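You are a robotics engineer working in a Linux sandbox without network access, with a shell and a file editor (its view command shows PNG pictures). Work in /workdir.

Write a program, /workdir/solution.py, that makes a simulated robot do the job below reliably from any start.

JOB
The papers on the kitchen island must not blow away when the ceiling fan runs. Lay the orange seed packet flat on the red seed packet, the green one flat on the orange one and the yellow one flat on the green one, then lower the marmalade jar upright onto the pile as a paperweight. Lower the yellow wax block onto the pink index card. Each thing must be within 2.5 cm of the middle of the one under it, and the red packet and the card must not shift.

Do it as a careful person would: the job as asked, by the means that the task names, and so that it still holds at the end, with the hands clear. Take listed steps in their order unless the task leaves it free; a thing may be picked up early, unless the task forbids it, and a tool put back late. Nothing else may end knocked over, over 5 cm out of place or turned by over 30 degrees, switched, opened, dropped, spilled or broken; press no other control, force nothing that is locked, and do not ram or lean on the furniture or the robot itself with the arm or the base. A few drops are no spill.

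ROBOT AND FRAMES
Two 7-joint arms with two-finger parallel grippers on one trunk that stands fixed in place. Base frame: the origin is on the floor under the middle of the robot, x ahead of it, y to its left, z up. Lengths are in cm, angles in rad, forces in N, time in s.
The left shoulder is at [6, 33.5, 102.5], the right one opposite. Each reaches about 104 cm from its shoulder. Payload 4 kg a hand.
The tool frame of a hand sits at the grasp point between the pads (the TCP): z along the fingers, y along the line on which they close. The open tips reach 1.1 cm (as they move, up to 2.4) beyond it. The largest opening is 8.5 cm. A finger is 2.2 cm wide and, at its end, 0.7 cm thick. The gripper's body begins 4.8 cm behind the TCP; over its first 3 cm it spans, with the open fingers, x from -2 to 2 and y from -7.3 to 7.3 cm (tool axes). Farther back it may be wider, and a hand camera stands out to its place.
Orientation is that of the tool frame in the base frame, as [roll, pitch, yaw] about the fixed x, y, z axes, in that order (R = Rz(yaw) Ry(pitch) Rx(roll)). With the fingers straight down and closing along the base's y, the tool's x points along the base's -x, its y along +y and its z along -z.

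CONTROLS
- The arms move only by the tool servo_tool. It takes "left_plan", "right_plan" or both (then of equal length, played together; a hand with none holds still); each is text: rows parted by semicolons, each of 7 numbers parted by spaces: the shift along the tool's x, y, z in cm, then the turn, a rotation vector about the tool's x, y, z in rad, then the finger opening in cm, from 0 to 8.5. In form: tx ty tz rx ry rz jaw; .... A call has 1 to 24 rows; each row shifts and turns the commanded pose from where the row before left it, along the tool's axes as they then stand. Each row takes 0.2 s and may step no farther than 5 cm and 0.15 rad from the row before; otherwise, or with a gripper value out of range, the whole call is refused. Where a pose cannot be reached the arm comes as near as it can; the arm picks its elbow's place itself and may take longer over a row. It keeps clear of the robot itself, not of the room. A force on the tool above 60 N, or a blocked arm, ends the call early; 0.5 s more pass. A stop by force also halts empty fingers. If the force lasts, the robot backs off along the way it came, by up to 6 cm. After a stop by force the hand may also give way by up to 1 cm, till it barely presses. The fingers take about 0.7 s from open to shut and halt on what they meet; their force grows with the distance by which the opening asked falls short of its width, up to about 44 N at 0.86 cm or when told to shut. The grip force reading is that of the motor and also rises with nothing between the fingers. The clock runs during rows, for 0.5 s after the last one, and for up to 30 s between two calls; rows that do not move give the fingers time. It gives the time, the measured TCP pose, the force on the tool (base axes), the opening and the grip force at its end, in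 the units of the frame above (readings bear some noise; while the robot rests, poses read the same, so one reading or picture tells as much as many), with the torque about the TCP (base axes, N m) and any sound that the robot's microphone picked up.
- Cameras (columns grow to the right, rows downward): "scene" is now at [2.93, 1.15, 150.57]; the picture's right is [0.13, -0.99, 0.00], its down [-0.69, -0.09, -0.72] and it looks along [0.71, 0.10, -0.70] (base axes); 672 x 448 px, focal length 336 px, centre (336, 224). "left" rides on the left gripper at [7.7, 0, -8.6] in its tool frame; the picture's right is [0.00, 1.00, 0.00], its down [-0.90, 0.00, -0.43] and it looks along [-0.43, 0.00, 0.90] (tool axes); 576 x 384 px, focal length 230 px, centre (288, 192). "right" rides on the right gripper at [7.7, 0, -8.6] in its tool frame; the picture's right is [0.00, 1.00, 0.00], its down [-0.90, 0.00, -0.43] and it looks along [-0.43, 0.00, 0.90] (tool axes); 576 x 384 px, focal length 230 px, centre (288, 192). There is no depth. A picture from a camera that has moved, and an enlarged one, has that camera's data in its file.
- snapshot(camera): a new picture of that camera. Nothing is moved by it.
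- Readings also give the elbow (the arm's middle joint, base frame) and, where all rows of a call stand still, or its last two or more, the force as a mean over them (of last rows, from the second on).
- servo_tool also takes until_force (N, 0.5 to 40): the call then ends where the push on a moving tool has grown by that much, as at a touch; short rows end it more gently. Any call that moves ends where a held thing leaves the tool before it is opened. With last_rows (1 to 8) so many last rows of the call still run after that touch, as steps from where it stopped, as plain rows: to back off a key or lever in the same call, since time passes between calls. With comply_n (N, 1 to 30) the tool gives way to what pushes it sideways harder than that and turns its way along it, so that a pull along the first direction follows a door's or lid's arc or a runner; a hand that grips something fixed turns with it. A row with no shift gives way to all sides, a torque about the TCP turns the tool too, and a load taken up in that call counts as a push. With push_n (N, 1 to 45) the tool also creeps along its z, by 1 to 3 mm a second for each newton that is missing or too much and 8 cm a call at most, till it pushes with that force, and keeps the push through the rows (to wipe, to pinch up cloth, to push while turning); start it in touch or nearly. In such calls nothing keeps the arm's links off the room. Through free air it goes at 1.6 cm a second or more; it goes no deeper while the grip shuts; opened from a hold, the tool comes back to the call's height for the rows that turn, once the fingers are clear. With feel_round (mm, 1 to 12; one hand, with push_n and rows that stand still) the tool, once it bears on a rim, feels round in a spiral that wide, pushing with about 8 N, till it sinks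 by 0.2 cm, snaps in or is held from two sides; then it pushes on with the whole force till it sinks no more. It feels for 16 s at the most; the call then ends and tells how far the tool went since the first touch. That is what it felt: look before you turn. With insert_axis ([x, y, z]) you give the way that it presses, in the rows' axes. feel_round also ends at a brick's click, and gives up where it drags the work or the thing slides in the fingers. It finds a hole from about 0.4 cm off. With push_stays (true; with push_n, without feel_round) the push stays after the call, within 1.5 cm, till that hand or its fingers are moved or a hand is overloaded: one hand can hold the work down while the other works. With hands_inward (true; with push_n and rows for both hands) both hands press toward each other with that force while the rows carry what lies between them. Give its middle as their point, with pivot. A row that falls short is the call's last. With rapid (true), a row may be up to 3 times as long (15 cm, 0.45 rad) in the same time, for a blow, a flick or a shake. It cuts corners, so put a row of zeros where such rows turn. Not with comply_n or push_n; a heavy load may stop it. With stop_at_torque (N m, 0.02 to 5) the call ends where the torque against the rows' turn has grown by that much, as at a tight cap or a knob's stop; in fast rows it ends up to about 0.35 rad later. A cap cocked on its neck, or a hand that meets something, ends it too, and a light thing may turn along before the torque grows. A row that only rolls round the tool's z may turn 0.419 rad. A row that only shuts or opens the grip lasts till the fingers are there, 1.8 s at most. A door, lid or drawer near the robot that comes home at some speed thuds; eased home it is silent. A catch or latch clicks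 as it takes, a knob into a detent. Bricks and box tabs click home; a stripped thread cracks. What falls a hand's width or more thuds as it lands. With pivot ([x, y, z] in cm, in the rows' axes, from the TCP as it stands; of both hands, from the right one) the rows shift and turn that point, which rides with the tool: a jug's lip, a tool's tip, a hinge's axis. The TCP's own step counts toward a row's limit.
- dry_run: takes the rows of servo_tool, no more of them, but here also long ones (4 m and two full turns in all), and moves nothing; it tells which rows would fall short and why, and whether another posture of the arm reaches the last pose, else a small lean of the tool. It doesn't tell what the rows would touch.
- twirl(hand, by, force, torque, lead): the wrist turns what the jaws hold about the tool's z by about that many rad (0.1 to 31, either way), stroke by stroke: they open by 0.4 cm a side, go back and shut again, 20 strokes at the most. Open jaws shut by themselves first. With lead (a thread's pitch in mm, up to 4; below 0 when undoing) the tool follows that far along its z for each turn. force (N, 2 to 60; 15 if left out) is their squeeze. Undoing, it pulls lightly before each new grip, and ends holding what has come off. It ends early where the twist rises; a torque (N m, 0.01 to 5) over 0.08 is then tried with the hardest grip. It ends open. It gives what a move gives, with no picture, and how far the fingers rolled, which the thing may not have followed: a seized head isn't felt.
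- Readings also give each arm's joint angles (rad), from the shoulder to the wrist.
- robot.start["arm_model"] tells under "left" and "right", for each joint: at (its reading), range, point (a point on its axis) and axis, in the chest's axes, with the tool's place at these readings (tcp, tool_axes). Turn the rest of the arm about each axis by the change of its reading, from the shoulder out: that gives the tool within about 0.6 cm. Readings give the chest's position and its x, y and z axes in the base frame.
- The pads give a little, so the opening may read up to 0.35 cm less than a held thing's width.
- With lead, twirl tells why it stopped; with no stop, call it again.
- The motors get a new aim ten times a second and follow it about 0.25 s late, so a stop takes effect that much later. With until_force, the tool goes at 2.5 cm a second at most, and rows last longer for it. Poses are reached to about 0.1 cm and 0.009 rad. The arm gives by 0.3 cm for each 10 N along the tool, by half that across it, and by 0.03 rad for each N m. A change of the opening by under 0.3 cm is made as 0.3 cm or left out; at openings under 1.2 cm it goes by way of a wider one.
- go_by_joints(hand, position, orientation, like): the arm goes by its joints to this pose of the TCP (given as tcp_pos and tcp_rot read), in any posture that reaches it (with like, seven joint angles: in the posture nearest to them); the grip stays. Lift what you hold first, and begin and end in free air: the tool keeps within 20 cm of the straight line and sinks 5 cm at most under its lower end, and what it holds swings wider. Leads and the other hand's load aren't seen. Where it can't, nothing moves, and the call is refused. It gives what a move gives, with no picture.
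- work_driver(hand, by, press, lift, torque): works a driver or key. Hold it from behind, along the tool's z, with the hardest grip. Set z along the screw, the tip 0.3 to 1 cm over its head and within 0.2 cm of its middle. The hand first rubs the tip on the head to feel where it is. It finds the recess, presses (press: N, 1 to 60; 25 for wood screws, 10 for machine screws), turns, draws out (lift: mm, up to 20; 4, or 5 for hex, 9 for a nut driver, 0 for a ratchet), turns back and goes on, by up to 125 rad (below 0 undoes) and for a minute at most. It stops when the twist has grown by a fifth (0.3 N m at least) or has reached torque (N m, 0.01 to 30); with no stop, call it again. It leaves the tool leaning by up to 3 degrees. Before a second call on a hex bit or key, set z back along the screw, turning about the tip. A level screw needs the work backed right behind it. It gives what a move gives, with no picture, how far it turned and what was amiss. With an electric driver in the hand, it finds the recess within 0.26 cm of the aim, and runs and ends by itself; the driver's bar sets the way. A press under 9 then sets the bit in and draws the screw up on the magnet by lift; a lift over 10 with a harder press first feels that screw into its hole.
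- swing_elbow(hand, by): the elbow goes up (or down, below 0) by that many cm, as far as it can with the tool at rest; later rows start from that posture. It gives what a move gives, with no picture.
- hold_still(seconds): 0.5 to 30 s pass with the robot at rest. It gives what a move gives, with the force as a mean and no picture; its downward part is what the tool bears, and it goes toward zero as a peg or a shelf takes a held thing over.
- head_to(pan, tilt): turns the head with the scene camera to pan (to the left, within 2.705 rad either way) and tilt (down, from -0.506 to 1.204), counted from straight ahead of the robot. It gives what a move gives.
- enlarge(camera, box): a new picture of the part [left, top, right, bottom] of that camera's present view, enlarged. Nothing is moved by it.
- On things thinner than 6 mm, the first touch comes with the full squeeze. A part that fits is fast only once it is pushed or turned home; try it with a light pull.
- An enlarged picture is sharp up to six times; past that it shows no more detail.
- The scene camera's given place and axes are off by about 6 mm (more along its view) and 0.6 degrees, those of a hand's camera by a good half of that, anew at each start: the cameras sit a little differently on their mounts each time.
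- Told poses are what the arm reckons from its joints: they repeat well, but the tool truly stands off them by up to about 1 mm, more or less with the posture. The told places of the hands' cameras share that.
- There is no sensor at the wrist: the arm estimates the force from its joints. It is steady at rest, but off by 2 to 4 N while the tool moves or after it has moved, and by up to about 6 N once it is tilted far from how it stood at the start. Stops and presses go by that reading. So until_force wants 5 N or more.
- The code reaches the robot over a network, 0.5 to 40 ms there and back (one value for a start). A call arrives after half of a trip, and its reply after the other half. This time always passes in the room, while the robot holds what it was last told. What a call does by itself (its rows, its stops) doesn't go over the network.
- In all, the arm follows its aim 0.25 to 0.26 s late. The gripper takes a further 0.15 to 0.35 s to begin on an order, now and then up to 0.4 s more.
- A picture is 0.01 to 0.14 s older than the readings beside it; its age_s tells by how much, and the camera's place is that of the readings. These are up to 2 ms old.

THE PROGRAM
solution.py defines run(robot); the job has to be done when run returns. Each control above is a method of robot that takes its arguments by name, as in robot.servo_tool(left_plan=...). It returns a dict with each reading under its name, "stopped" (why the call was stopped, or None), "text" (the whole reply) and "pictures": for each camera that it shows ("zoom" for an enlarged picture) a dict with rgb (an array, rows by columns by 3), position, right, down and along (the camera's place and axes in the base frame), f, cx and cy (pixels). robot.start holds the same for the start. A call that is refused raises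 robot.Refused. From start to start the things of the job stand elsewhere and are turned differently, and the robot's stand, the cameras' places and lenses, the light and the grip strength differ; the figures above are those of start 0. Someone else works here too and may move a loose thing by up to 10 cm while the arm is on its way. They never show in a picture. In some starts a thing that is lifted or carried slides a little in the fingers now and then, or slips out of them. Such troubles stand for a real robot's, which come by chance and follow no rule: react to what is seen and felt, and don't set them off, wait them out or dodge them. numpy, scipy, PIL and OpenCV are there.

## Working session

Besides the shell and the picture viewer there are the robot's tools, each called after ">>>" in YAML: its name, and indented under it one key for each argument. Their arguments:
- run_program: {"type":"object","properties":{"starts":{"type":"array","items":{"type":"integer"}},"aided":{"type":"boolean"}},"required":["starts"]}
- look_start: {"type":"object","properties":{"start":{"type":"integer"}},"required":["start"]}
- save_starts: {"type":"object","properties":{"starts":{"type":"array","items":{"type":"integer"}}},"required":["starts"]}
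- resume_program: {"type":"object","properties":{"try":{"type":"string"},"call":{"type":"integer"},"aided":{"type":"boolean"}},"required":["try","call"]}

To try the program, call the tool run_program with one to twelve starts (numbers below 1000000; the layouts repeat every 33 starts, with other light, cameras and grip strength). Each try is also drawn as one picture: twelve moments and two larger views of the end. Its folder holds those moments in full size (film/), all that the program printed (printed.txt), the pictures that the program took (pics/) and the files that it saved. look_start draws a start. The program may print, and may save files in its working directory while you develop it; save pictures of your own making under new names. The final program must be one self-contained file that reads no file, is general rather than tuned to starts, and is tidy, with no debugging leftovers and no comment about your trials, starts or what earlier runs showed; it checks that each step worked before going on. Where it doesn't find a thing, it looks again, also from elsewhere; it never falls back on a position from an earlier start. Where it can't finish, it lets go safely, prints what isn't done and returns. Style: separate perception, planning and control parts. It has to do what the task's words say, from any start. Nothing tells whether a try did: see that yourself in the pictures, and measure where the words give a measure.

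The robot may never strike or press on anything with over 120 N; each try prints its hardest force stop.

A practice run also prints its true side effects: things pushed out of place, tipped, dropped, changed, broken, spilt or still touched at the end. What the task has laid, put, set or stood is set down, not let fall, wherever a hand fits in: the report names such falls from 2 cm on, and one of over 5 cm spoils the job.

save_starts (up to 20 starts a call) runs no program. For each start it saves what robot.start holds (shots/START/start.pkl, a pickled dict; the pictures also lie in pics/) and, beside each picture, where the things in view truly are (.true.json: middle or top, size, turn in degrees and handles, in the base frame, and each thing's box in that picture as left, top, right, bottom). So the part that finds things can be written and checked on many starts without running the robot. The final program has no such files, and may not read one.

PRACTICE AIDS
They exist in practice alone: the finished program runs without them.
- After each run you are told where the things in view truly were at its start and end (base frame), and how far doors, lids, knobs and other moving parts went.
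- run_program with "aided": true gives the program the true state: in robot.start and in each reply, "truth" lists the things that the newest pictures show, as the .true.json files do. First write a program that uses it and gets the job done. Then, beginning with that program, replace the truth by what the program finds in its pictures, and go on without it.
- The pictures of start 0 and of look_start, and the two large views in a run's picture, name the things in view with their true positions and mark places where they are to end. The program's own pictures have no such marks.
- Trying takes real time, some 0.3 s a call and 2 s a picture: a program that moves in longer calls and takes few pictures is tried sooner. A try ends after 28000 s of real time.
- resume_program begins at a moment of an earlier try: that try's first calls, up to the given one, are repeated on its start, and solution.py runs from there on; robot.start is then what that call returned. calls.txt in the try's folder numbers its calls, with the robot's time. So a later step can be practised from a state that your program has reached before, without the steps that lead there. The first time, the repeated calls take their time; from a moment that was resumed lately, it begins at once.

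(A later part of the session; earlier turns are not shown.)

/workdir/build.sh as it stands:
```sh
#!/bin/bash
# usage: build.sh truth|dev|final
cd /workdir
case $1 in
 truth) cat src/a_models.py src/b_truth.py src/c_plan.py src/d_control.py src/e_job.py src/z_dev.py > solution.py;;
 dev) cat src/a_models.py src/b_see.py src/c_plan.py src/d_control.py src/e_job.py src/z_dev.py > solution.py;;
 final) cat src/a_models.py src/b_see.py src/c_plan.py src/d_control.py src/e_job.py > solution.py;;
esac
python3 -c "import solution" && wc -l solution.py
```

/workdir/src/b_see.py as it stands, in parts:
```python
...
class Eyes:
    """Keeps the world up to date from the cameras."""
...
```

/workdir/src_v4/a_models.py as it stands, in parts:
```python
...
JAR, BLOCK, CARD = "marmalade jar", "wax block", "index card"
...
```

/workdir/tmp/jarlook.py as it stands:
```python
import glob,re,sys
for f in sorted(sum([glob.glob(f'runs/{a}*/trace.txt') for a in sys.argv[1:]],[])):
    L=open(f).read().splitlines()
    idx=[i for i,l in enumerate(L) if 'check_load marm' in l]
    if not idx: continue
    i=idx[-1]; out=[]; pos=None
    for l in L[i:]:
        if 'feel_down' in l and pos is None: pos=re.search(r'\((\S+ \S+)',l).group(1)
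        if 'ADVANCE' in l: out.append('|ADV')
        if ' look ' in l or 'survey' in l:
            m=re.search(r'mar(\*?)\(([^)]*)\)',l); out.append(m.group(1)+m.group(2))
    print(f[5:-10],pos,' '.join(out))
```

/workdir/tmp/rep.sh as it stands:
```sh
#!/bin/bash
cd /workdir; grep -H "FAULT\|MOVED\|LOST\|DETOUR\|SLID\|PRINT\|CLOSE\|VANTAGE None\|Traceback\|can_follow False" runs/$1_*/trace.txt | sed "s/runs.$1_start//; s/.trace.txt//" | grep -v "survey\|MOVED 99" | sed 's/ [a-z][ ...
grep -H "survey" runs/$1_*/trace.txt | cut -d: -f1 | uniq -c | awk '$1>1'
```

```bash
cd /workdir; tmp/rep.sh 020; python3 tmp/jarlook.py 020; grep -n "look #[3-7] " runs/019_start164/trace.txt | cut -c1-200
```

```text
200: 143.4 look #31 l mar(LOST) 
200: 145.4 look #32 l mar*(0.2) MOVED 9.9 [81.75 23.05] z0.0 
201: 122.4 look #22 l yel*(0.4) MOVED 6.7 [ 62.06 -26.68] z0.0 
201: 128.0 look #23 l yel*(0.1) MOVED 2.4 [ 60.36 -24.99] z0.0 
203: 103.8 CLOSE 1.3 yellow packet (78.66 20.16 3.63 h0 t15)
203: 106.4 look #21 l yel*(0.2) MOVED 5.5 [73.15 19.45] z0.0 
203: 106.4 CLOSE 1.1 yellow packet (76.28 19.98 5.48 h0 t11)
204:  66.8 look #14 l gre*(0.2) MOVED 9.7 [68.65 27.61] z0.0 
204: 118.7 CLOSE 0.3 yellow packet (84.12 -0.94 1.02 h0 t35)
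204: 119.6 CLOSE 0.4 yellow packet (84.12 -0.94 3.22 h0 t35)
217:  99.6 PRINT Setback: the green packet slipped out of the fingers
217: 120.6 PRINT Setback: the green packet slipped out of the fingers
217: 124.8 look #21 l gre*(0.2) MOVED 5.8 [56.83 15.38] z0.0
217: 172.3 PRINT Setback: the yellow packet slipped out of the fingers
217: 176.2 look #31 l yel*(0.2) MOVED 2.5 [41.77 -0.77] z0.0
217: 190.1 VANTAGE None
217: 220.7 PRINT Setback: the marmalade jar slid down in the fingers
217: 240.9 PRINT Setback: the marmalade jar slid down in the fingers
223:  70.3 VANTAGE None
229:  41.9 look #9 l ora*(0.2) MOVED 5.3 [31.5  39.15] z0.0 
      2 runs/020_start200/trace.txt
020_start163 33.72 21.00 1.0 *0.6 |ADV 0.6 0.6 0.6 0.6 0.6 0.6 1.0 *0.6
020_start196 34.02 20.98 1.0 *0.5 |ADV 0.5 0.5 0.5 0.5 0.5 0.5 *0.7
020_start200 59.43 40.86 *0.3 |ADV 0.3 0.3 0.3 0.3 0.3 0.3 0.3 *0.3
020_start201 78.98 24.82 *0.3 |ADV 0.3 0.3 0.3 0.3 0.3 0.3 *0.3
020_start202 50.72 3.25 *0.3 |ADV 0.3 0.3 0.3 0.3 0.3 0.3 *0.3
020_start203 62.48 29.18 *0.3 |ADV *0.3 0.3 0.3 0.3 0.3 0.3 0.3 *0.3
020_start204 57.08 17.28 *0.3 |ADV *0.3 0.3 0.3 0.3 0.3 *0.3 *0.3
020_start212 31.58 12.06 1.0 *0.4 |ADV 0.4 0.4 0.4 0.4 0.4 0.4 1.0 *0.3
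020_start217 42.00 8.62 *0.3 |ADV 0.3 0.3 0.3 0.3 0.3 0.3 *0.3
020_start223 35.03 8.07 1.0 *0.3 |ADV 0.3 0.3 0.3 0.3 0.3 0.3 1.0 *0.3
020_start229 33.52 21.07 1.0 *0.4 |ADV 0.4 0.4 0.4 0.4 0.4 0.4 1.0 *0.4
020_start245 30.86 11.85 1.0 *0.5 |ADV 0.5 0.5 0.5 0.5 0.5 0.5 1.0 *0.3
5:  24.5 look #4 l mar*(0.9) wax*(0.7) ind*(0.2) red*(0.2) ora*(0.9) gre*(0.6) yel(3.7)
7:  26.3 look #5 l mar*(0.1) MOVED 1.1 [70.04 31.79] z0.0 wax(0.7) ind*(0.4) red*(0.4) ora*(0.3) gre*(0.2) yel(3.7)
9:  29.3 look #6 l mar(0.1) wax*(0.2) ind*(0.4) red(0.4) ora(0.3) gre(0.2) yel*(0.3)
11:  31.8 look #7 l mar(0.1) wax(0.2) ind*(0.4) red*(0.3) ora*(0.2) gre*(0.2) yel(0.3)
```

View /workdir/runs/020_start217/film.png

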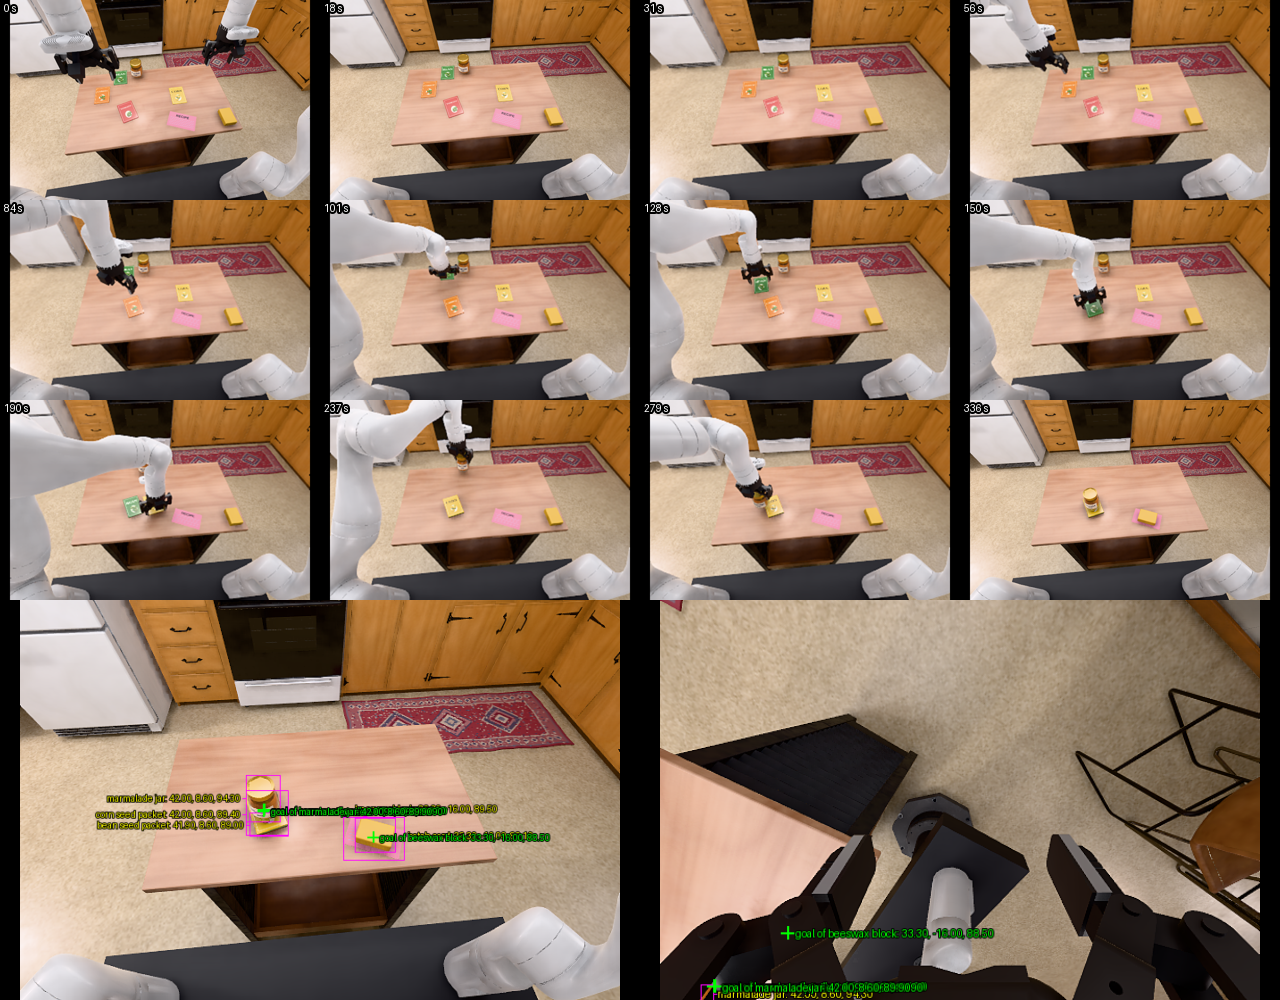

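```bash
cd /workdir; cat tmp/inject.sh; cat > tmp/faults_blind.py <<'E'
_el=Eyes.look
_BL=[None]
def _blind(s,arm,held=None):
    old=copy.deepcopy(s.world.things.get(JAR)); r=_el(s,arm,held)
    if old is not None and held!=JAR and old.z>s.world.top+0.5:
        _BL[0]=_BL[0] or arm.side
        if arm.side==_BL[0]:
            s.world.things[JAR]=old; r=r-{JAR}
    return r
Eyes.look=_blind
E
tmp/inject.sh tmp/faults_blind.py
```

```text
#!/bin/bash
cd /workdir; ./build.sh dev >/dev/null
python3 - "$1" <<'P'
import sys
s=open('solution.py').read().replace('#FAULTS',open(sys.argv[1]).read()); open('solution.py','w').write(s)
P
python3 -c "import solution"
```

>>> run_program:
  starts: [163,212,223,201,145,200]

```text
start 163: the program ran to its end; ended at 285 s after 191 calls; force stops 0; side effects: none; picture: runs/021_start163/film.png
truly, at the start (base frame, cm): carrot seed packet middle [31.2, 33.9, 88.2], turned -90.0 degrees; tomato seed packet middle [33.7, 20.9, 88.2], turned 44.0 degrees; bean seed packet middle [56.3, 33.7, 88.2], turned -90.0 degrees; corn seed packet middle [53.5, -6.4, 88.2], turned -90.0 degrees; marmalade jar middle [52.2, 7.4, 92.7], turned 55.0 degrees; beeswax block middle [45.9, -17.0, 89.3], turned -153.0 degrees; batch card middle [34.1, -3.9, 88.1], turned 28.0 degrees
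truly, at the end (base frame, cm): carrot seed packet middle [33.8, 20.8, 88.6], turned -136.0 degrees; tomato seed packet middle [33.8, 20.8, 88.2], turned 44.0 degrees; bean seed packet middle [33.7, 20.9, 89.0], turned -136.0 degrees; corn seed packet middle [33.5, 21.0, 89.4], turned -136.0 degrees; marmalade jar middle [33.6, 20.8, 94.3], turned 55.0 degrees; beeswax block middle [34.2, -3.8, 89.5], turned -152.0 degrees; batch card middle [34.1, -3.9, 88.1], turned 28.0 degrees

start 212: the program ran to its end; ended at 270 s after 177 calls; force stops 0; side effects: none; picture: runs/021_start212/film.png
truly, at the start (base frame, cm): carrot seed packet middle [28.3, 36.6, 88.2], turned -90.0 degrees; tomato seed packet middle [31.7, 12.0, 88.2], turned 107.0 degrees; bean seed packet middle [54.0, 35.0, 88.2], turned -90.0 degrees; corn seed packet middle [48.6, -7.7, 88.2], turned -90.0 degrees; marmalade jar middle [49.4, 9.3, 92.7], turned 108.0 degrees; beeswax block middle [43.0, -27.4, 89.3], turned -97.0 degrees; batch card middle [31.2, -18.4, 88.1], turned -79.0 degrees
truly, at the end (base frame, cm): carrot seed packet middle [31.7, 11.8, 88.6], turned -73.0 degrees; tomato seed packet middle [31.8, 11.9, 88.2], turned 107.0 degrees; bean seed packet middle [31.7, 11.9, 89.0], turned -73.0 degrees; corn seed packet middle [31.5, 11.9, 89.4], turned -73.0 degrees; marmalade jar middle [31.5, 11.6, 94.3], turned 108.0 degrees; beeswax block middle [31.2, -18.5, 89.5], turned -78.0 degrees; batch card middle [31.2, -18.4, 88.1], turned -79.0 degrees

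start 223: the program ran to its end; ended at 297 s after 196 calls; force stops 0; side effects: none; picture: runs/021_start223/film.png
truly, at the start (base frame, cm): carrot seed packet middle [43.3, 29.9, 88.2], turned -90.0 degrees; tomato seed packet middle [35.6, 8.5, 88.2], turned 91.0 degrees; bean seed packet middle [54.8, 12.0, 88.2], turned -90.0 degrees; corn seed packet middle [37.5, -3.8, 88.2], turned -90.0 degrees; marmalade jar middle [41.9, 19.2, 92.7], turned 77.0 degrees; beeswax block middle [49.5, -31.3, 89.3], turned -57.0 degrees; batch card middle [30.8, -26.9, 88.1], turned 87.0 degrees
truly, at the end (base frame, cm): carrot seed packet middle [35.6, 8.3, 88.6], turned -135.0 degrees; tomato seed packet middle [35.6, 8.4, 88.2], turned 91.0 degrees; bean seed packet middle [35.5, 8.3, 89.0], turned -149.0 degrees; corn seed packet middle [35.4, 8.4, 89.4], turned -149.0 degrees; marmalade jar middle [35.4, 8.2, 94.3], turned 77.0 degrees; beeswax block middle [30.9, -26.9, 89.5], turned -75.0 degrees; batch card middle [30.8, -26.9, 88.1], turned 87.0 degrees
Setback: the wax block slipped out of the fingers
Setback: the wax block slipped out of the fingers

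start 201: the program ran to its end; ended at 264 s after 169 calls; force stops 0; side effects: none; picture: runs/021_start201/film.png
truly, at the start (base frame, cm): carrot seed packet middle [60.8, 19.8, 88.2], turned -90.0 degrees; tomato seed packet middle [79.3, 24.9, 88.2], turned -20.0 degrees; bean seed packet middle [74.7, 40.3, 88.2], turned -90.0 degrees; corn seed packet middle [68.5, -24.7, 88.2], turned -90.0 degrees; marmalade jar middle [75.1, 6.2, 92.7], turned 111.0 degrees; beeswax block middle [83.2, -20.8, 89.3], turned -101.0 degrees; batch card middle [54.7, -13.5, 88.1], turned 26.0 degrees
truly, at the end (base frame, cm): carrot seed packet middle [79.2, 24.9, 88.6], turned -60.0 degrees; tomato seed packet middle [79.3, 24.9, 88.2], turned -20.0 degrees; bean seed packet middle [78.9, 24.9, 89.0], turned -61.0 degrees; corn seed packet middle [78.6, 24.9, 89.4], turned -61.0 degrees; marmalade jar middle [78.7, 25.0, 94.3], turned 111.0 degrees; beeswax block middle [83.2, -20.8, 89.3], turned -101.0 degrees; batch card middle [54.7, -13.5, 88.1], turned 26.0 degrees
Giving up: the marmalade jar is not to be found
Not done: the marmalade jar is not on the yellow packet
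Not done: the wax block is not on the index card

start 145: the program ran to its end; ended at 300 s after 198 calls; force stops 0; side effects: none; picture: runs/021_start145/film.png
truly, at the start (base frame, cm): carrot seed packet middle [64.1, 16.6, 88.2], turned -90.0 degrees; tomato seed packet middle [50.6, -17.5, 88.2], turned 33.0 degrees; bean seed packet middle [79.6, 12.7, 88.2], turned -90.0 degrees; corn seed packet middle [84.2, -21.2, 88.2], turned -90.0 degrees; marmalade jar middle [86.9, -9.5, 92.7], turned -169.0 degrees; beeswax block middle [75.9, -34.2, 89.3], turned -166.0 degrees; batch card middle [50.6, -29.7, 88.1], turned -170.0 degrees
truly, at the end (base frame, cm): carrot seed packet middle [50.6, -17.4, 88.6], turned -147.0 degrees; tomato seed packet middle [50.6, -17.5, 88.2], turned 33.0 degrees; bean seed packet middle [50.5, -17.1, 89.0], turned -147.0 degrees; corn seed packet middle [50.5, -16.9, 89.4], turned -147.0 degrees; marmalade jar middle [50.4, -16.6, 94.3], turned 161.0 degrees; beeswax block middle [50.5, -29.7, 89.5], turned -150.0 degrees; batch card middle [50.6, -29.7, 88.1], turned -170.0 degrees

start 200: the program ran to its end; ended at 287 s after 205 calls; force stops 0; side effects: none; picture: runs/021_start200/film.png
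truly, at the start (base frame, cm): carrot seed packet middle [56.4, 32.8, 88.2], turned -90.0 degrees; tomato seed packet middle [59.7, 41.0, 88.2], turned 87.0 degrees; bean seed packet middle [78.3, 34.7, 88.2], turned -90.0 degrees; corn seed packet middle [66.2, 9.4, 88.2], turned -90.0 degrees; marmalade jar middle [86.2, 14.2, 92.7], turned -93.0 degrees; beeswax block middle [80.8, -3.2, 89.3], turned -162.0 degrees; batch card middle [55.0, 18.8, 88.1], turned 18.0 degrees
truly, at the end (base frame, cm): carrot seed packet middle [59.7, 40.9, 88.6], turned -92.0 degrees; tomato seed packet middle [59.8, 41.0, 88.2], turned 88.0 degrees; bean seed packet middle [59.6, 40.9, 89.0], turned -92.0 degrees; corn seed packet middle [59.4, 40.9, 89.4], turned -92.0 degrees; marmalade jar middle [59.4, 40.8, 94.3], turned -93.0 degrees; beeswax block middle [55.0, 18.8, 89.5], turned -162.0 degrees; batch card middle [55.0, 18.8, 88.1], turned 18.0 degrees
```

```bash
cd /workdir; ./build.sh dev; rm -rf src_v4; cp -r src src_v4
```

```text
1757 solution.py
```

>>> run_program:
  starts: [205,206,207,208,209,210,211,213,214,215,216,218]

```text
start 205: the program ran to its end; ended at 257 s after 165 calls; force stops 0; side effects: none; picture: runs/022_start205/film.png
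truly, at the start (base frame, cm): carrot seed packet middle [55.2, 13.5, 88.2], turned -90.0 degrees; tomato seed packet middle [56.4, 4.2, 88.2], turned -79.0 degrees; bean seed packet middle [71.9, 28.1, 88.2], turned -90.0 degrees; corn seed packet middle [72.8, -13.6, 88.2], turned -90.0 degrees; marmalade jar middle [82.3, 19.4, 92.7], turned -175.0 degrees; beeswax block middle [75.3, -40.5, 89.3], turned -73.0 degrees; batch card middle [61.1, -19.1, 88.1], turned 68.0 degrees
truly, at the end (base frame, cm): carrot seed packet middle [56.4, 4.2, 88.6], turned -79.0 degrees; tomato seed packet middle [56.5, 4.2, 88.2], turned -79.0 degrees; bean seed packet middle [56.3, 4.2, 89.0], turned -79.0 degrees; corn seed packet middle [56.0, 4.0, 89.4], turned -79.0 degrees; marmalade jar middle [55.9, 4.3, 94.3], turned -175.0 degrees; beeswax block middle [61.2, -19.2, 89.5], turned 67.0 degrees; batch card middle [61.1, -19.1, 88.1], turned 68.0 degrees

start 206: the program ran to its end; ended at 243 s after 169 calls; force stops 0; side effects: none; picture: runs/022_start206/film.png
truly, at the start (base frame, cm): carrot seed packet middle [64.9, 17.3, 88.2], turned -90.0 degrees; tomato seed packet middle [76.6, 14.2, 88.2], turned -101.0 degrees; bean seed packet middle [77.9, 35.6, 88.2], turned -90.0 degrees; corn seed packet middle [76.3, -6.9, 88.2], turned -90.0 degrees; marmalade jar middle [88.9, 11.7, 92.7], turned -37.0 degrees; beeswax block middle [75.5, -32.2, 89.3], turned -140.0 degrees; batch card middle [59.9, -29.9, 88.1], turned -110.0 degrees
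truly, at the end (base frame, cm): carrot seed packet middle [76.6, 14.2, 88.6], turned -101.0 degrees; tomato seed packet middle [76.7, 14.2, 88.2], turned -101.0 degrees; bean seed packet middle [76.5, 14.3, 89.0], turned -101.0 degrees; corn seed packet middle [76.2, 14.2, 89.4], turned -101.0 degrees; marmalade jar middle [76.1, 14.0, 94.3], turned -22.0 degrees; beeswax block middle [59.9, -30.0, 89.5], turned -110.0 degrees; batch card middle [59.9, -29.9, 88.1], turned -110.0 degrees

start 207: the program ran to its end; ended at 231 s after 161 calls; force stops 0; side effects: none; picture: runs/022_start207/film.png
truly, at the start (base frame, cm): carrot seed packet middle [62.1, 50.0, 88.2], turned -90.0 degrees; tomato seed packet middle [52.8, 32.9, 88.2], turned -109.0 degrees; bean seed packet middle [77.5, 35.7, 88.2], turned -90.0 degrees; corn seed packet middle [78.0, 6.0, 88.2], turned -90.0 degrees; marmalade jar middle [75.0, 24.9, 92.7], turned 99.0 degrees; beeswax block middle [72.3, -13.2, 89.3], turned 164.0 degrees; batch card middle [48.7, 0.9, 88.1], turned 74.0 degrees
truly, at the end (base frame, cm): carrot seed packet middle [52.8, 33.0, 88.6], turned -110.0 degrees; tomato seed packet middle [52.9, 32.9, 88.2], turned -109.0 degrees; bean seed packet middle [52.9, 33.0, 89.0], turned -109.0 degrees; corn seed packet middle [52.5, 33.0, 89.4], turned -109.0 degrees; marmalade jar middle [52.5, 32.9, 94.3], turned 104.0 degrees; beeswax block middle [48.6, 0.8, 89.5], turned -105.0 degrees; batch card middle [48.7, 0.9, 88.1], turned 74.0 degrees

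start 208: the program ran to its end; ended at 265 s after 179 calls; force stops 0; side effects: none; picture: runs/022_start208/film.png
truly, at the start (base frame, cm): carrot seed packet middle [64.4, 27.6, 88.2], turned -90.0 degrees; tomato seed packet middle [65.3, 12.1, 88.2], turned -119.0 degrees; bean seed packet middle [80.6, 28.9, 88.2], turned -90.0 degrees; corn seed packet middle [70.8, -19.4, 88.2], turned -90.0 degrees; marmalade jar middle [81.3, 10.6, 92.7], turned -105.0 degrees; beeswax block middle [83.7, -26.9, 89.3], turned 40.0 degrees; batch card middle [59.9, -5.6, 88.1], turned -19.0 degrees
truly, at the end (base frame, cm): carrot seed packet middle [65.4, 12.1, 88.6], turned -119.0 degrees; tomato seed packet middle [65.4, 12.0, 88.2], turned -119.0 degrees; bean seed packet middle [65.5, 12.0, 89.0], turned -119.0 degrees; corn seed packet middle [65.5, 11.8, 89.4], turned -90.0 degrees; marmalade jar middle [65.4, 11.9, 94.3], turned -106.0 degrees; beeswax block middle [59.8, -5.7, 89.5], turned -19.0 degrees; batch card middle [59.9, -5.6, 88.1], turned -19.0 degrees
Setback: the green packet slipped out of the fingers

start 209: the program ran to its end; ended at 346 s after 235 calls; force stops 0; side effects: none; picture: runs/022_start209/film.png
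truly, at the start (base frame, cm): carrot seed packet middle [69.9, 30.5, 88.2], turned -90.0 degrees; tomato seed packet middle [77.5, 7.3, 88.2], turned -2.0 degrees; bean seed packet middle [89.4, 40.5, 88.2], turned -90.0 degrees; corn seed packet middle [91.6, -28.5, 88.2], turned -90.0 degrees; marmalade jar middle [90.0, 25.9, 92.7], turned -101.0 degrees; beeswax block middle [64.5, -23.6, 89.3], turned -6.0 degrees; batch card middle [89.5, -0.5, 88.1], turned 83.0 degrees
truly, at the end (base frame, cm): carrot seed packet middle [77.4, 7.3, 88.6], turned -120.0 degrees; tomato seed packet middle [77.5, 7.2, 88.2], turned -2.0 degrees; bean seed packet middle [77.3, 7.2, 89.0], turned -120.0 degrees; corn seed packet middle [76.5, 6.1, 89.4], turned -77.0 degrees; marmalade jar middle [76.6, 6.0, 94.3], turned -108.0 degrees; beeswax block middle [89.7, -0.6, 89.5], turned 45.0 degrees; batch card middle [89.5, -0.5, 88.1], turned 83.0 degrees
Setback: the orange packet slipped out of the fingers
Setback: the orange packet slipped out of the fingers
Setback: the green packet did not get there: out of reach
Setback: the green packet did not get there: out of reach
Setback: the yellow packet slipped out of the fingers
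Setback: the yellow packet slipped out of the fingers

start 210: the program ran to its end; ended at 230 s after 157 calls; force stops 0; side effects: none; picture: runs/022_start210/film.png
truly, at the start (base frame, cm): carrot seed packet middle [44.8, 11.5, 88.2], turned -90.0 degrees; tomato seed packet middle [50.3, -12.0, 88.2], turned -152.0 degrees; bean seed packet middle [78.8, 7.7, 88.2], turned -90.0 degrees; corn seed packet middle [66.8, -23.7, 88.2], turned -90.0 degrees; marmalade jar middle [63.8, -13.4, 92.7], turned -174.0 degrees; beeswax block middle [64.2, -45.3, 89.3], turned -114.0 degrees; batch card middle [47.9, -40.5, 88.1], turned 77.0 degrees
truly, at the end (base frame, cm): carrot seed packet middle [50.4, -12.0, 88.6], turned -152.0 degrees; tomato seed packet middle [50.3, -12.1, 88.2], turned -152.0 degrees; bean seed packet middle [50.5, -11.9, 89.0], turned -152.0 degrees; corn seed packet middle [50.4, -12.1, 89.4], turned 27.0 degrees; marmalade jar middle [50.5, -12.3, 94.3], turned -174.0 degrees; beeswax block middle [47.9, -40.6, 89.5], turned -102.0 degrees; batch card middle [47.9, -40.5, 88.1], turned 77.0 degrees

start 211: the program ran to its end; ended at 242 s after 164 calls; force stops 0; side effects: none; picture: runs/022_start211/film.png
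truly, at the start (base frame, cm): carrot seed packet middle [64.1, 16.6, 88.2], turned -90.0 degrees; tomato seed packet middle [50.6, -17.5, 88.2], turned 33.0 degrees; bean seed packet middle [79.6, 12.7, 88.2], turned -90.0 degrees; corn seed packet middle [84.2, -21.2, 88.2], turned -90.0 degrees; marmalade jar middle [86.9, -9.5, 92.7], turned -169.0 degrees; beeswax block middle [75.9, -34.2, 89.3], turned -166.0 degrees; batch card middle [50.6, -29.7, 88.1], turned -170.0 degrees
truly, at the end (base frame, cm): carrot seed packet middle [50.7, -17.5, 88.6], turned -146.0 degrees; tomato seed packet middle [50.7, -17.6, 88.2], turned 33.0 degrees; bean seed packet middle [50.6, -17.2, 89.0], turned -146.0 degrees; corn seed packet middle [50.5, -17.1, 89.4], turned -146.0 degrees; marmalade jar middle [50.4, -17.1, 94.3], turned 162.0 degrees; beeswax block middle [50.5, -29.7, 89.5], turned -135.0 degrees; batch card middle [50.6, -29.7, 88.1], turned -170.0 degrees

start 213: the program ran to its end; ended at 242 s after 164 calls; force stops 0; side effects: none; picture: runs/022_start213/film.png
truly, at the start (base frame, cm): carrot seed packet middle [55.4, 23.3, 88.2], turned -90.0 degrees; tomato seed packet middle [57.4, 6.6, 88.2], turned 48.0 degrees; bean seed packet middle [70.7, 15.9, 88.2], turned -90.0 degrees; corn seed packet middle [78.4, -27.8, 88.2], turned -90.0 degrees; marmalade jar middle [67.4, -5.9, 92.7], turned 92.0 degrees; beeswax block middle [54.2, -18.0, 89.3], turned -109.0 degrees; batch card middle [51.9, -31.1, 88.1], turned 144.0 degrees
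truly, at the end (base frame, cm): carrot seed packet middle [57.4, 6.7, 88.6], turned -132.0 degrees; tomato seed packet middle [57.5, 6.6, 88.2], turned 48.0 degrees; bean seed packet middle [57.4, 6.8, 89.0], turned -131.0 degrees; corn seed packet middle [57.1, 6.9, 89.4], turned -131.0 degrees; marmalade jar middle [57.2, 7.0, 94.3], turned 92.0 degrees; beeswax block middle [52.1, -31.2, 89.5], turned 144.0 degrees; batch card middle [51.9, -31.1, 88.1], turned 144.0 degrees

start 214: the program ran to its end; ended at 261 s after 171 calls; force stops 0; side effects: none; picture: runs/022_start214/film.png
truly, at the start (base frame, cm): carrot seed packet middle [78.2, 37.1, 88.2], turned -90.0 degrees; tomato seed packet middle [54.5, 33.4, 88.2], turned -155.0 degrees; bean seed packet middle [67.9, 56.3, 88.2], turned -90.0 degrees; corn seed packet middle [84.2, -7.8, 88.2], turned -90.0 degrees; marmalade jar middle [82.7, 27.0, 92.7], turned 29.0 degrees; beeswax block middle [52.4, -10.7, 89.3], turned 159.0 degrees; batch card middle [53.7, 18.2, 88.1], turned 172.0 degrees
truly, at the end (base frame, cm): carrot seed packet middle [54.7, 33.7, 88.6], turned -155.0 degrees; tomato seed packet middle [54.6, 33.4, 88.2], turned -155.0 degrees; bean seed packet middle [54.6, 33.8, 89.0], turned -155.0 degrees; corn seed packet middle [54.5, 33.7, 89.4], turned -30.0 degrees; marmalade jar middle [54.5, 33.9, 94.3], turned 30.0 degrees; beeswax block middle [53.8, 18.3, 89.5], turned 171.0 degrees; batch card middle [53.7, 18.2, 88.1], turned 172.0 degrees

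start 215: the program ran to its end; ended at 218 s after 154 calls; force stops 0; side effects: none; picture: runs/022_start215/film.png
truly, at the start (base frame, cm): carrot seed packet middle [73.2, 22.8, 88.2], turned -90.0 degrees; tomato seed packet middle [65.8, 9.0, 88.2], turned -55.0 degrees; bean seed packet middle [74.7, 34.8, 88.2], turned -90.0 degrees; corn seed packet middle [81.3, -3.9, 88.2], turned -90.0 degrees; marmalade jar middle [87.3, -15.2, 92.7], turned -142.0 degrees; beeswax block middle [62.7, -11.6, 89.3], turned 84.0 degrees; batch card middle [71.6, -16.7, 88.1], turned -84.0 degrees
truly, at the end (base frame, cm): carrot seed packet middle [65.7, 9.0, 88.6], turned -55.0 degrees; tomato seed packet middle [65.9, 9.0, 88.2], turned -55.0 degrees; bean seed packet middle [65.5, 9.1, 89.0], turned -54.0 degrees; corn seed packet middle [65.4, 8.9, 89.4], turned -54.0 degrees; marmalade jar middle [65.5, 8.8, 94.3], turned -142.0 degrees; beeswax block middle [71.6, -17.0, 89.5], turned 96.0 degrees; batch card middle [71.6, -16.7, 88.1], turned -84.0 degrees

start 216: the program ran to its end; ended at 240 s after 168 calls; force stops 0; side effects: none; picture: runs/022_start216/film.png
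truly, at the start (base frame, cm): carrot seed packet middle [55.7, 43.8, 88.2], turned -90.0 degrees; tomato seed packet middle [58.0, 22.5, 88.2], turned -142.0 degrees; bean seed packet middle [71.7, 32.2, 88.2], turned -90.0 degrees; corn seed packet middle [76.9, -0.6, 88.2], turned -90.0 degrees; marmalade jar middle [81.4, 17.6, 92.7], turned 67.0 degrees; beeswax block middle [81.1, -16.1, 89.3], turned 62.0 degrees; batch card middle [64.6, 7.0, 88.1], turned 94.0 degrees
truly, at the end (base frame, cm): carrot seed packet middle [58.0, 22.7, 88.6], turned -142.0 degrees; tomato seed packet middle [58.1, 22.5, 88.2], turned -142.0 degrees; bean seed packet middle [58.0, 22.9, 89.0], turned -142.0 degrees; corn seed packet middle [57.9, 23.1, 89.4], turned -143.0 degrees; marmalade jar middle [57.9, 23.2, 94.3], turned 67.0 degrees; beeswax block middle [64.6, 6.9, 89.5], turned 94.0 degrees; batch card middle [64.6, 7.0, 88.1], turned 94.0 degrees

start 218: the program ran to its end; ended at 280 s after 181 calls; force stops 0; side effects: none; picture: runs/022_start218/film.png
truly, at the start (base frame, cm): carrot seed packet middle [80.9, 35.0, 88.2], turned -90.0 degrees; tomato seed packet middle [69.0, 1.4, 88.2], turned 56.0 degrees; bean seed packet middle [67.7, 18.2, 88.2], turned -90.0 degrees; corn seed packet middle [78.1, -25.8, 88.2], turned -90.0 degrees; marmalade jar middle [85.4, 22.2, 92.7], turned -100.0 degrees; beeswax block middle [89.1, -21.8, 89.3], turned -117.0 degrees; batch card middle [69.2, -13.2, 88.1], turned -148.0 degrees
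truly, at the end (base frame, cm): carrot seed packet middle [69.2, 1.5, 88.6], turned -124.0 degrees; tomato seed packet middle [69.1, 1.4, 88.2], turned 56.0 degrees; bean seed packet middle [69.2, 1.6, 89.0], turned -125.0 degrees; corn seed packet middle [68.8, 1.4, 89.4], turned -90.0 degrees; marmalade jar middle [68.9, 1.5, 94.3], turned -100.0 degrees; beeswax block middle [69.3, -13.1, 89.5], turned -149.0 degrees; batch card middle [69.2, -13.2, 88.1], turned -148.0 degrees
Setback: the orange packet did not get there: out of reach
```

```bash
cd /workdir; tmp/rep.sh 022; grep -n -B12 -A8 "out of reach" runs/022_start209/trace.txt | cut -c1-190 | head -90; echo; grep -n -B12 -A8 "out of reach" runs/022_start218/trace.txt | cut -c1-190 | head -40
```

```text
206:  87.5 look #19 l gre*(0.3) MOVED 8.4 [69.18 35.02] z0.0 
207:  74.3 CLOSE 1.0 green packet (82.31 35.64 0.86 h-0 t15)
207:  78.8 CLOSE 1.0 green packet (82.28 35.65 0.86 h-0 t15)
207:  80.2 CLOSE 1.0 green packet (82.28 35.65 0.86 h-0 t15)
207:  82.3 CLOSE 1.0 green packet (82.28 35.65 0.86 h-0 t15)
208:  98.9 PRINT Setback: the green packet slipped out of the fingers
209:  74.2 PRINT Setback: the orange packet slipped out of the fingers
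209:  77.5 look #13 l ora*(0.2) MOVED 3.1 [74.28 19.4 ] z0.0
209:  93.0 PRINT Setback: the orange packet slipped out of the fingers
209:  96.3 look #17 l ora*(0.2) MOVED 1.4 [74.71 13.86] z0.4
209: 139.5 PRINT Setback: the green packet did not get there: out of reach
209: 161.8 PRINT Setback: the green packet did not get there: out of reach
209: 174.5 look #31 l gre*(0.3) MOVED 5.1 [85.65 37.62] z0.0
209: 227.2 PRINT Setback: the yellow packet slipped out of the fingers
209: 230.6 look #40 r yel*(0.2) MOVED 6.4 [ 76.91 -15.37] z0.0
209: 248.9 PRINT Setback: the yellow packet slipped out of the fingers
209: 251.9 look #45 r yel*(0.2) MOVED 1.5 [76.35  5.88] z1.2
213: 200.1 look #34 r ind*(0.6) MOVED 3.7 [ 48.32 -31.62] z0.0 
213: 203.9 look #35 r ind*(0.2) MOVED 3.7 [ 51.95 -31.09] z0.0 
218:  70.5 PRINT Setback: the orange packet did not get there: out of reach
218:  83.7 look #13 l ora*(0.1) MOVED 5.4 [84.18 30.79] z0.0
218:  93.7 CLOSE 1.3 orange packet (79.40 30.73 0.90 h-1 t20)
218:  94.6 CLOSE 1.3 orange packet (79.40 30.73 3.10 h-1 t20)
218: 160.9 CLOSE 1.1 yellow packet (78.10 -25.79 0.84 h1 t15)
218: 161.9 CLOSE 1.2 yellow packet (78.10 -25.79 3.04 h1 t15)
      2 runs/022_start206/trace.txt
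85- 123.0 glide 1 l (69.18 10.44 18.03 h-20 t25) err [-0.06  0.11 -0.02] F [1.2, -2.0, 0.8] w 8.47 g 0 
86- 123.0 look #23 l mar*(0.1) wax*(0.3) ind*(0.4) red(0.1) gre*(0.3) yel(0.2) ora*(0.2)
87- 123.0 ADVANCE green packet | ora 0.02 z0.4 gre 35.29 z0.0 | [89.39 40.52] [77.56  7.27]
88- 126.0 jump l (80.42 39.76 18.03 h5 t25) err [ 0.   -0.12  0.09] F [2.2, -1.6, -0.6] w 8.47 g 0
89- 126.0 look #24 l mar*(0.2) wax(0.3) ind(0.4) red(0.1) gre*(0.2) yel(0.2) ora*(0.2)
90- 128.9 glide 1 l (89.51 40.56 3.82 h0 t35) err [0.   0.04 0.09] F [3.0, -3.7, 0.4] w 8.47 g 0 
91- 128.9 look #25 l mar(0.2) wax(0.3) ind(0.4) red(0.1) gre*(0.1) yel(0.2) ora(0.2)
92- 128.9 can_follow True 
93- 128.9 line_up green packet (89.46 40.67 1.62 h0 t35) cost 2.3 level 0.0
94- 130.1 glide 1 l (89.46 40.67 3.82 h0 t35) err [ 0.06 -0.01  0.05] F [2.9, -3.7, 0.4] w 8.47 g 0 
95- 136.2 feel_down False low 1.02 l (89.48 40.70 1.02 h0 t35) err [ 0.06 -0.1   0.56] F [0.2, -3.1, 7.1] w 8.56 g 2
96- 138.6 set_jaws 6.8 l (89.61 40.88 2.00 h0 t35) err [0. 0. 0.] F [-0.7, -0.7, 10.4] w 7.48 g 30
97: 139.5 glide 1 l (89.56 40.70 3.10 h0 t35) err [0. 0. 0.] F [1.6, -3.1, 0.2] w 7.48 g 30 out of reach
98: 139.5 PRINT Setback: the green packet did not get there: out of reach
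99- 143.7 feel_down True low 1.20 l (89.56 40.68 2.01 h0 t35) err [0. 0. 0.] F [2.3, -2.5, 1.4] w 7.48 g 29
100- 144.4 glide 1 l (89.56 40.68 2.13 h0 t35) err [-0.01  0.   -0.07] F [2.6, -2.6, 0.6] w 7.48 g 30 
101- 146.3 set_jaws 8.5 l (89.56 40.68 2.13 h0 t35) err [-0.02 -0.01 -0.07] F [2.7, -2.6, 0.7] w 8.47 g 0
102- 147.4 glide 1 l (89.56 40.68 3.82 h0 t35) err [ 0.03  0.   -0.01] F [2.0, -2.9, -0.2] w 8.47 g 0 
103- 149.0 glide 1 l (80.59 39.91 18.03 h5 t25) err [-0.02 -0.02 -0.02] F [2.2, -1.2, 1.4] w 8.47 g 0 
104- 149.0 look #26 l mar*(0.2) wax(0.3) ind(0.4) red(0.1) yel(0.2) ora*(0.2) gre*(0.2)
105- 149.0 ADVANCE green packet | ora 0.02 z0.4 gre 35.53 z0.0 | [89.72 40.64] [77.56  7.27]
106- 149.0 look #27 l mar*(0.2) wax(0.3) ind(0.4) red(0.1) yel(0.2) ora*(0.2) gre*(0.2)
107- 151.5 glide 1 l (89.66 40.63 3.82 h0 t35) err [ 0.03 -0.01 -0.  ] F [1.5, -2.6, 0.3] w 8.47 g 0 
108- 151.5 look #28 l mar(0.2) wax(0.3) ind(0.4) red(0.1) yel(0.2) ora(0.2) gre*(0.1)
109- 151.5 can_follow True 
110- 151.5 line_up green packet (89.62 40.70 1.62 h-0 t35) cost 2.3 level 0.0
111- 152.7 glide 1 l (89.62 40.70 3.82 h-0 t35) err [0.05 0.04 0.01] F [1.6, -2.6, -0.1] w 8.47 g 0 
112- 158.7 feel_down False low 1.02 l (89.64 40.75 1.02 h-0 t35) err [ 0.06 -0.1   0.57] F [0.1, -2.8, 6.9] w 8.56 g 2
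113- 160.8 set_jaws 6.8 l (89.73 40.91 2.01 h-0 t35) err [0. 0. 0.] F [-0.2, 0.0, 9.4] w 7.48 g 30
114: 161.8 glide 1 l (89.65 40.68 3.19 h-0 t35) err [0. 0. 0.] F [2.3, -2.4, 0.4] w 7.48 g 29 out of reach
115: 161.8 PRINT Setback: the green packet did not get there: out of reach
116- 166.1 feel_down True low 1.21 l (89.67 40.70 2.02 h-0 t35) err [0. 0. 0.] F [1.7, -2.5, 1.8] w 7.48 g 30
117- 166.8 glide 1 l (89.67 40.70 2.14 h-0 t35) err [ 0.01 -0.02 -0.08] F [1.9, -2.6, 1.2] w 7.48 g 30 
118- 168.7 set_jaws 8.5 l (89.67 40.70 2.14 h-0 t35) err [ 0.02 -0.01 -0.07] F [1.8, -2.6, 1.3] w 8.47 g 0
119- 170.4 glide 1 l (89.67 40.70 3.82 h-0 t35) err [ 0.01  0.   -0.09] F [2.7, -2.2, -0.4] w 8.47 g 0 
120- 172.0 glide 1 l (80.70 39.93 18.03 h5 t25) err [-0.02 -0.03 -0.17] F [1.6, -2.0, 0.3] w 8.47 g 0 
121- 172.0 look #29 l mar*(0.2) wax(0.3) ind(0.4) red(0.1) yel(0.2) ora*(0.2) gre*(0.2)
122- 172.0 ADVANCE green packet | ora 0.02 z0.4 gre 35.55 z0.0 | [89.78 40.65] [77.56  7.27]
123- 172.0 look #30 l mar*(0.2) wax(0.3) ind(0.4) red(0.1) yel(0.2) ora*(0.2) gre*(0.2)

19-  53.2 feel_top 88.04
20-  53.2 ADVANCE orange packet | ora 36.09 z0.0 | [80.98 35.07] [68.84  1.09]
21-  55.4 glide 1 l (52.98 29.35 18.04 h-5 t12) err [-0.03 -0.05  0.02] F [-0.4, 1.3, -1.9] w 8.52 g 0 
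22-  57.2 jump l (71.99 34.88 18.04 h1 t25) err [ 0.03 -0.02 -0.02] F [-2.9, 2.8, -0.5] w 8.52 g 0
23-  57.2 look #9 l mar*(0.2) wax(0.2) ind(0.2) red*(0.4) ora*(0.2) gre*(0.3) yel(0.2)
24-  59.7 glide 1 l (80.92 35.07 3.70 h0 t20) err [ 0.03  0.01 -0.09] F [-0.4, -2.3, -0.1] w 8.52 g 0 
25-  59.7 look #10 l mar(0.2) wax(0.2) ind(0.2) red(0.4) ora*(0.1) gre(0.3) yel(0.2)
26-  59.7 can_follow True 
27-  59.7 line_up orange packet (81.03 34.93 1.50 h-0 t20) cost 2.4 level 0.0
28-  61.1 glide 1 l (81.03 34.93 3.70 h-0 t20) err [ 0.04  0.03 -0.03] F [-0.4, -1.8, -0.5] w 8.52 g 0 
29-  66.9 feel_down False low 0.90 l (81.09 34.96 0.90 h-0 t20) err [0.01 0.   0.47] F [-1.8, 0.4, 5.0] w 8.52 g 0
30-  69.4 set_jaws 6.8 l (81.08 35.51 1.78 h-0 t20) err [0. 0. 0.] F [-3.8, 5.0, 7.0] w 7.49 g 33
31:  70.5 glide 1 l (81.08 34.89 3.12 h-0 t20) err [0. 0. 0.] F [0.5, 2.2, 1.1] w 7.49 g 32 out of reach
32:  70.5 PRINT Setback: the orange packet did not get there: out of reach
33-  75.0 feel_down True low 0.98 l (81.08 34.95 1.79 h-0 t20) err [0. 0. 0.] F [0.0, 0.2, 1.5] w 7.49 g 32
34-  75.8 glide 1 l (81.08 34.95 1.91 h-0 t20) err [-0.01  0.   -0.07] F [0.4, 0.3, 0.5] w 7.49 g 33 
35-  77.7 set_jaws 8.5 l (81.08 34.95 1.91 h-0 t20) err [-0.01  0.   -0.07] F [0.5, 0.2, 0.5] w 8.47 g 0
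36-  78.6 glide 1 l (81.08 34.95 3.70 h-0 t20) err [-0.01 -0.01  0.04] F [0.2, 1.1, -0.8] w 8.47 g 0 
37-  80.1 glide 1 l (72.08 34.78 18.04 h1 t25) err [-0.04 -0.06 -0.05] F [-0.9, -0.7, 0.2] w 8.47 g 0 
38-  80.1 look #11 l mar*(0.2) wax(0.2) ind(0.2) red*(0.4) gre*(0.3) yel(0.2) ora*(0.2)
39-  80.1 ADVANCE orange packet | ora 36.12 z0.0 | [80.9  35.14] [68.84  1.09]
40-  80.1 look #12 l mar*(0.2) wax(0.2) ind(0.2) red*(0.4) gre*(0.3) yel(0.2) ora*(0.2)
```

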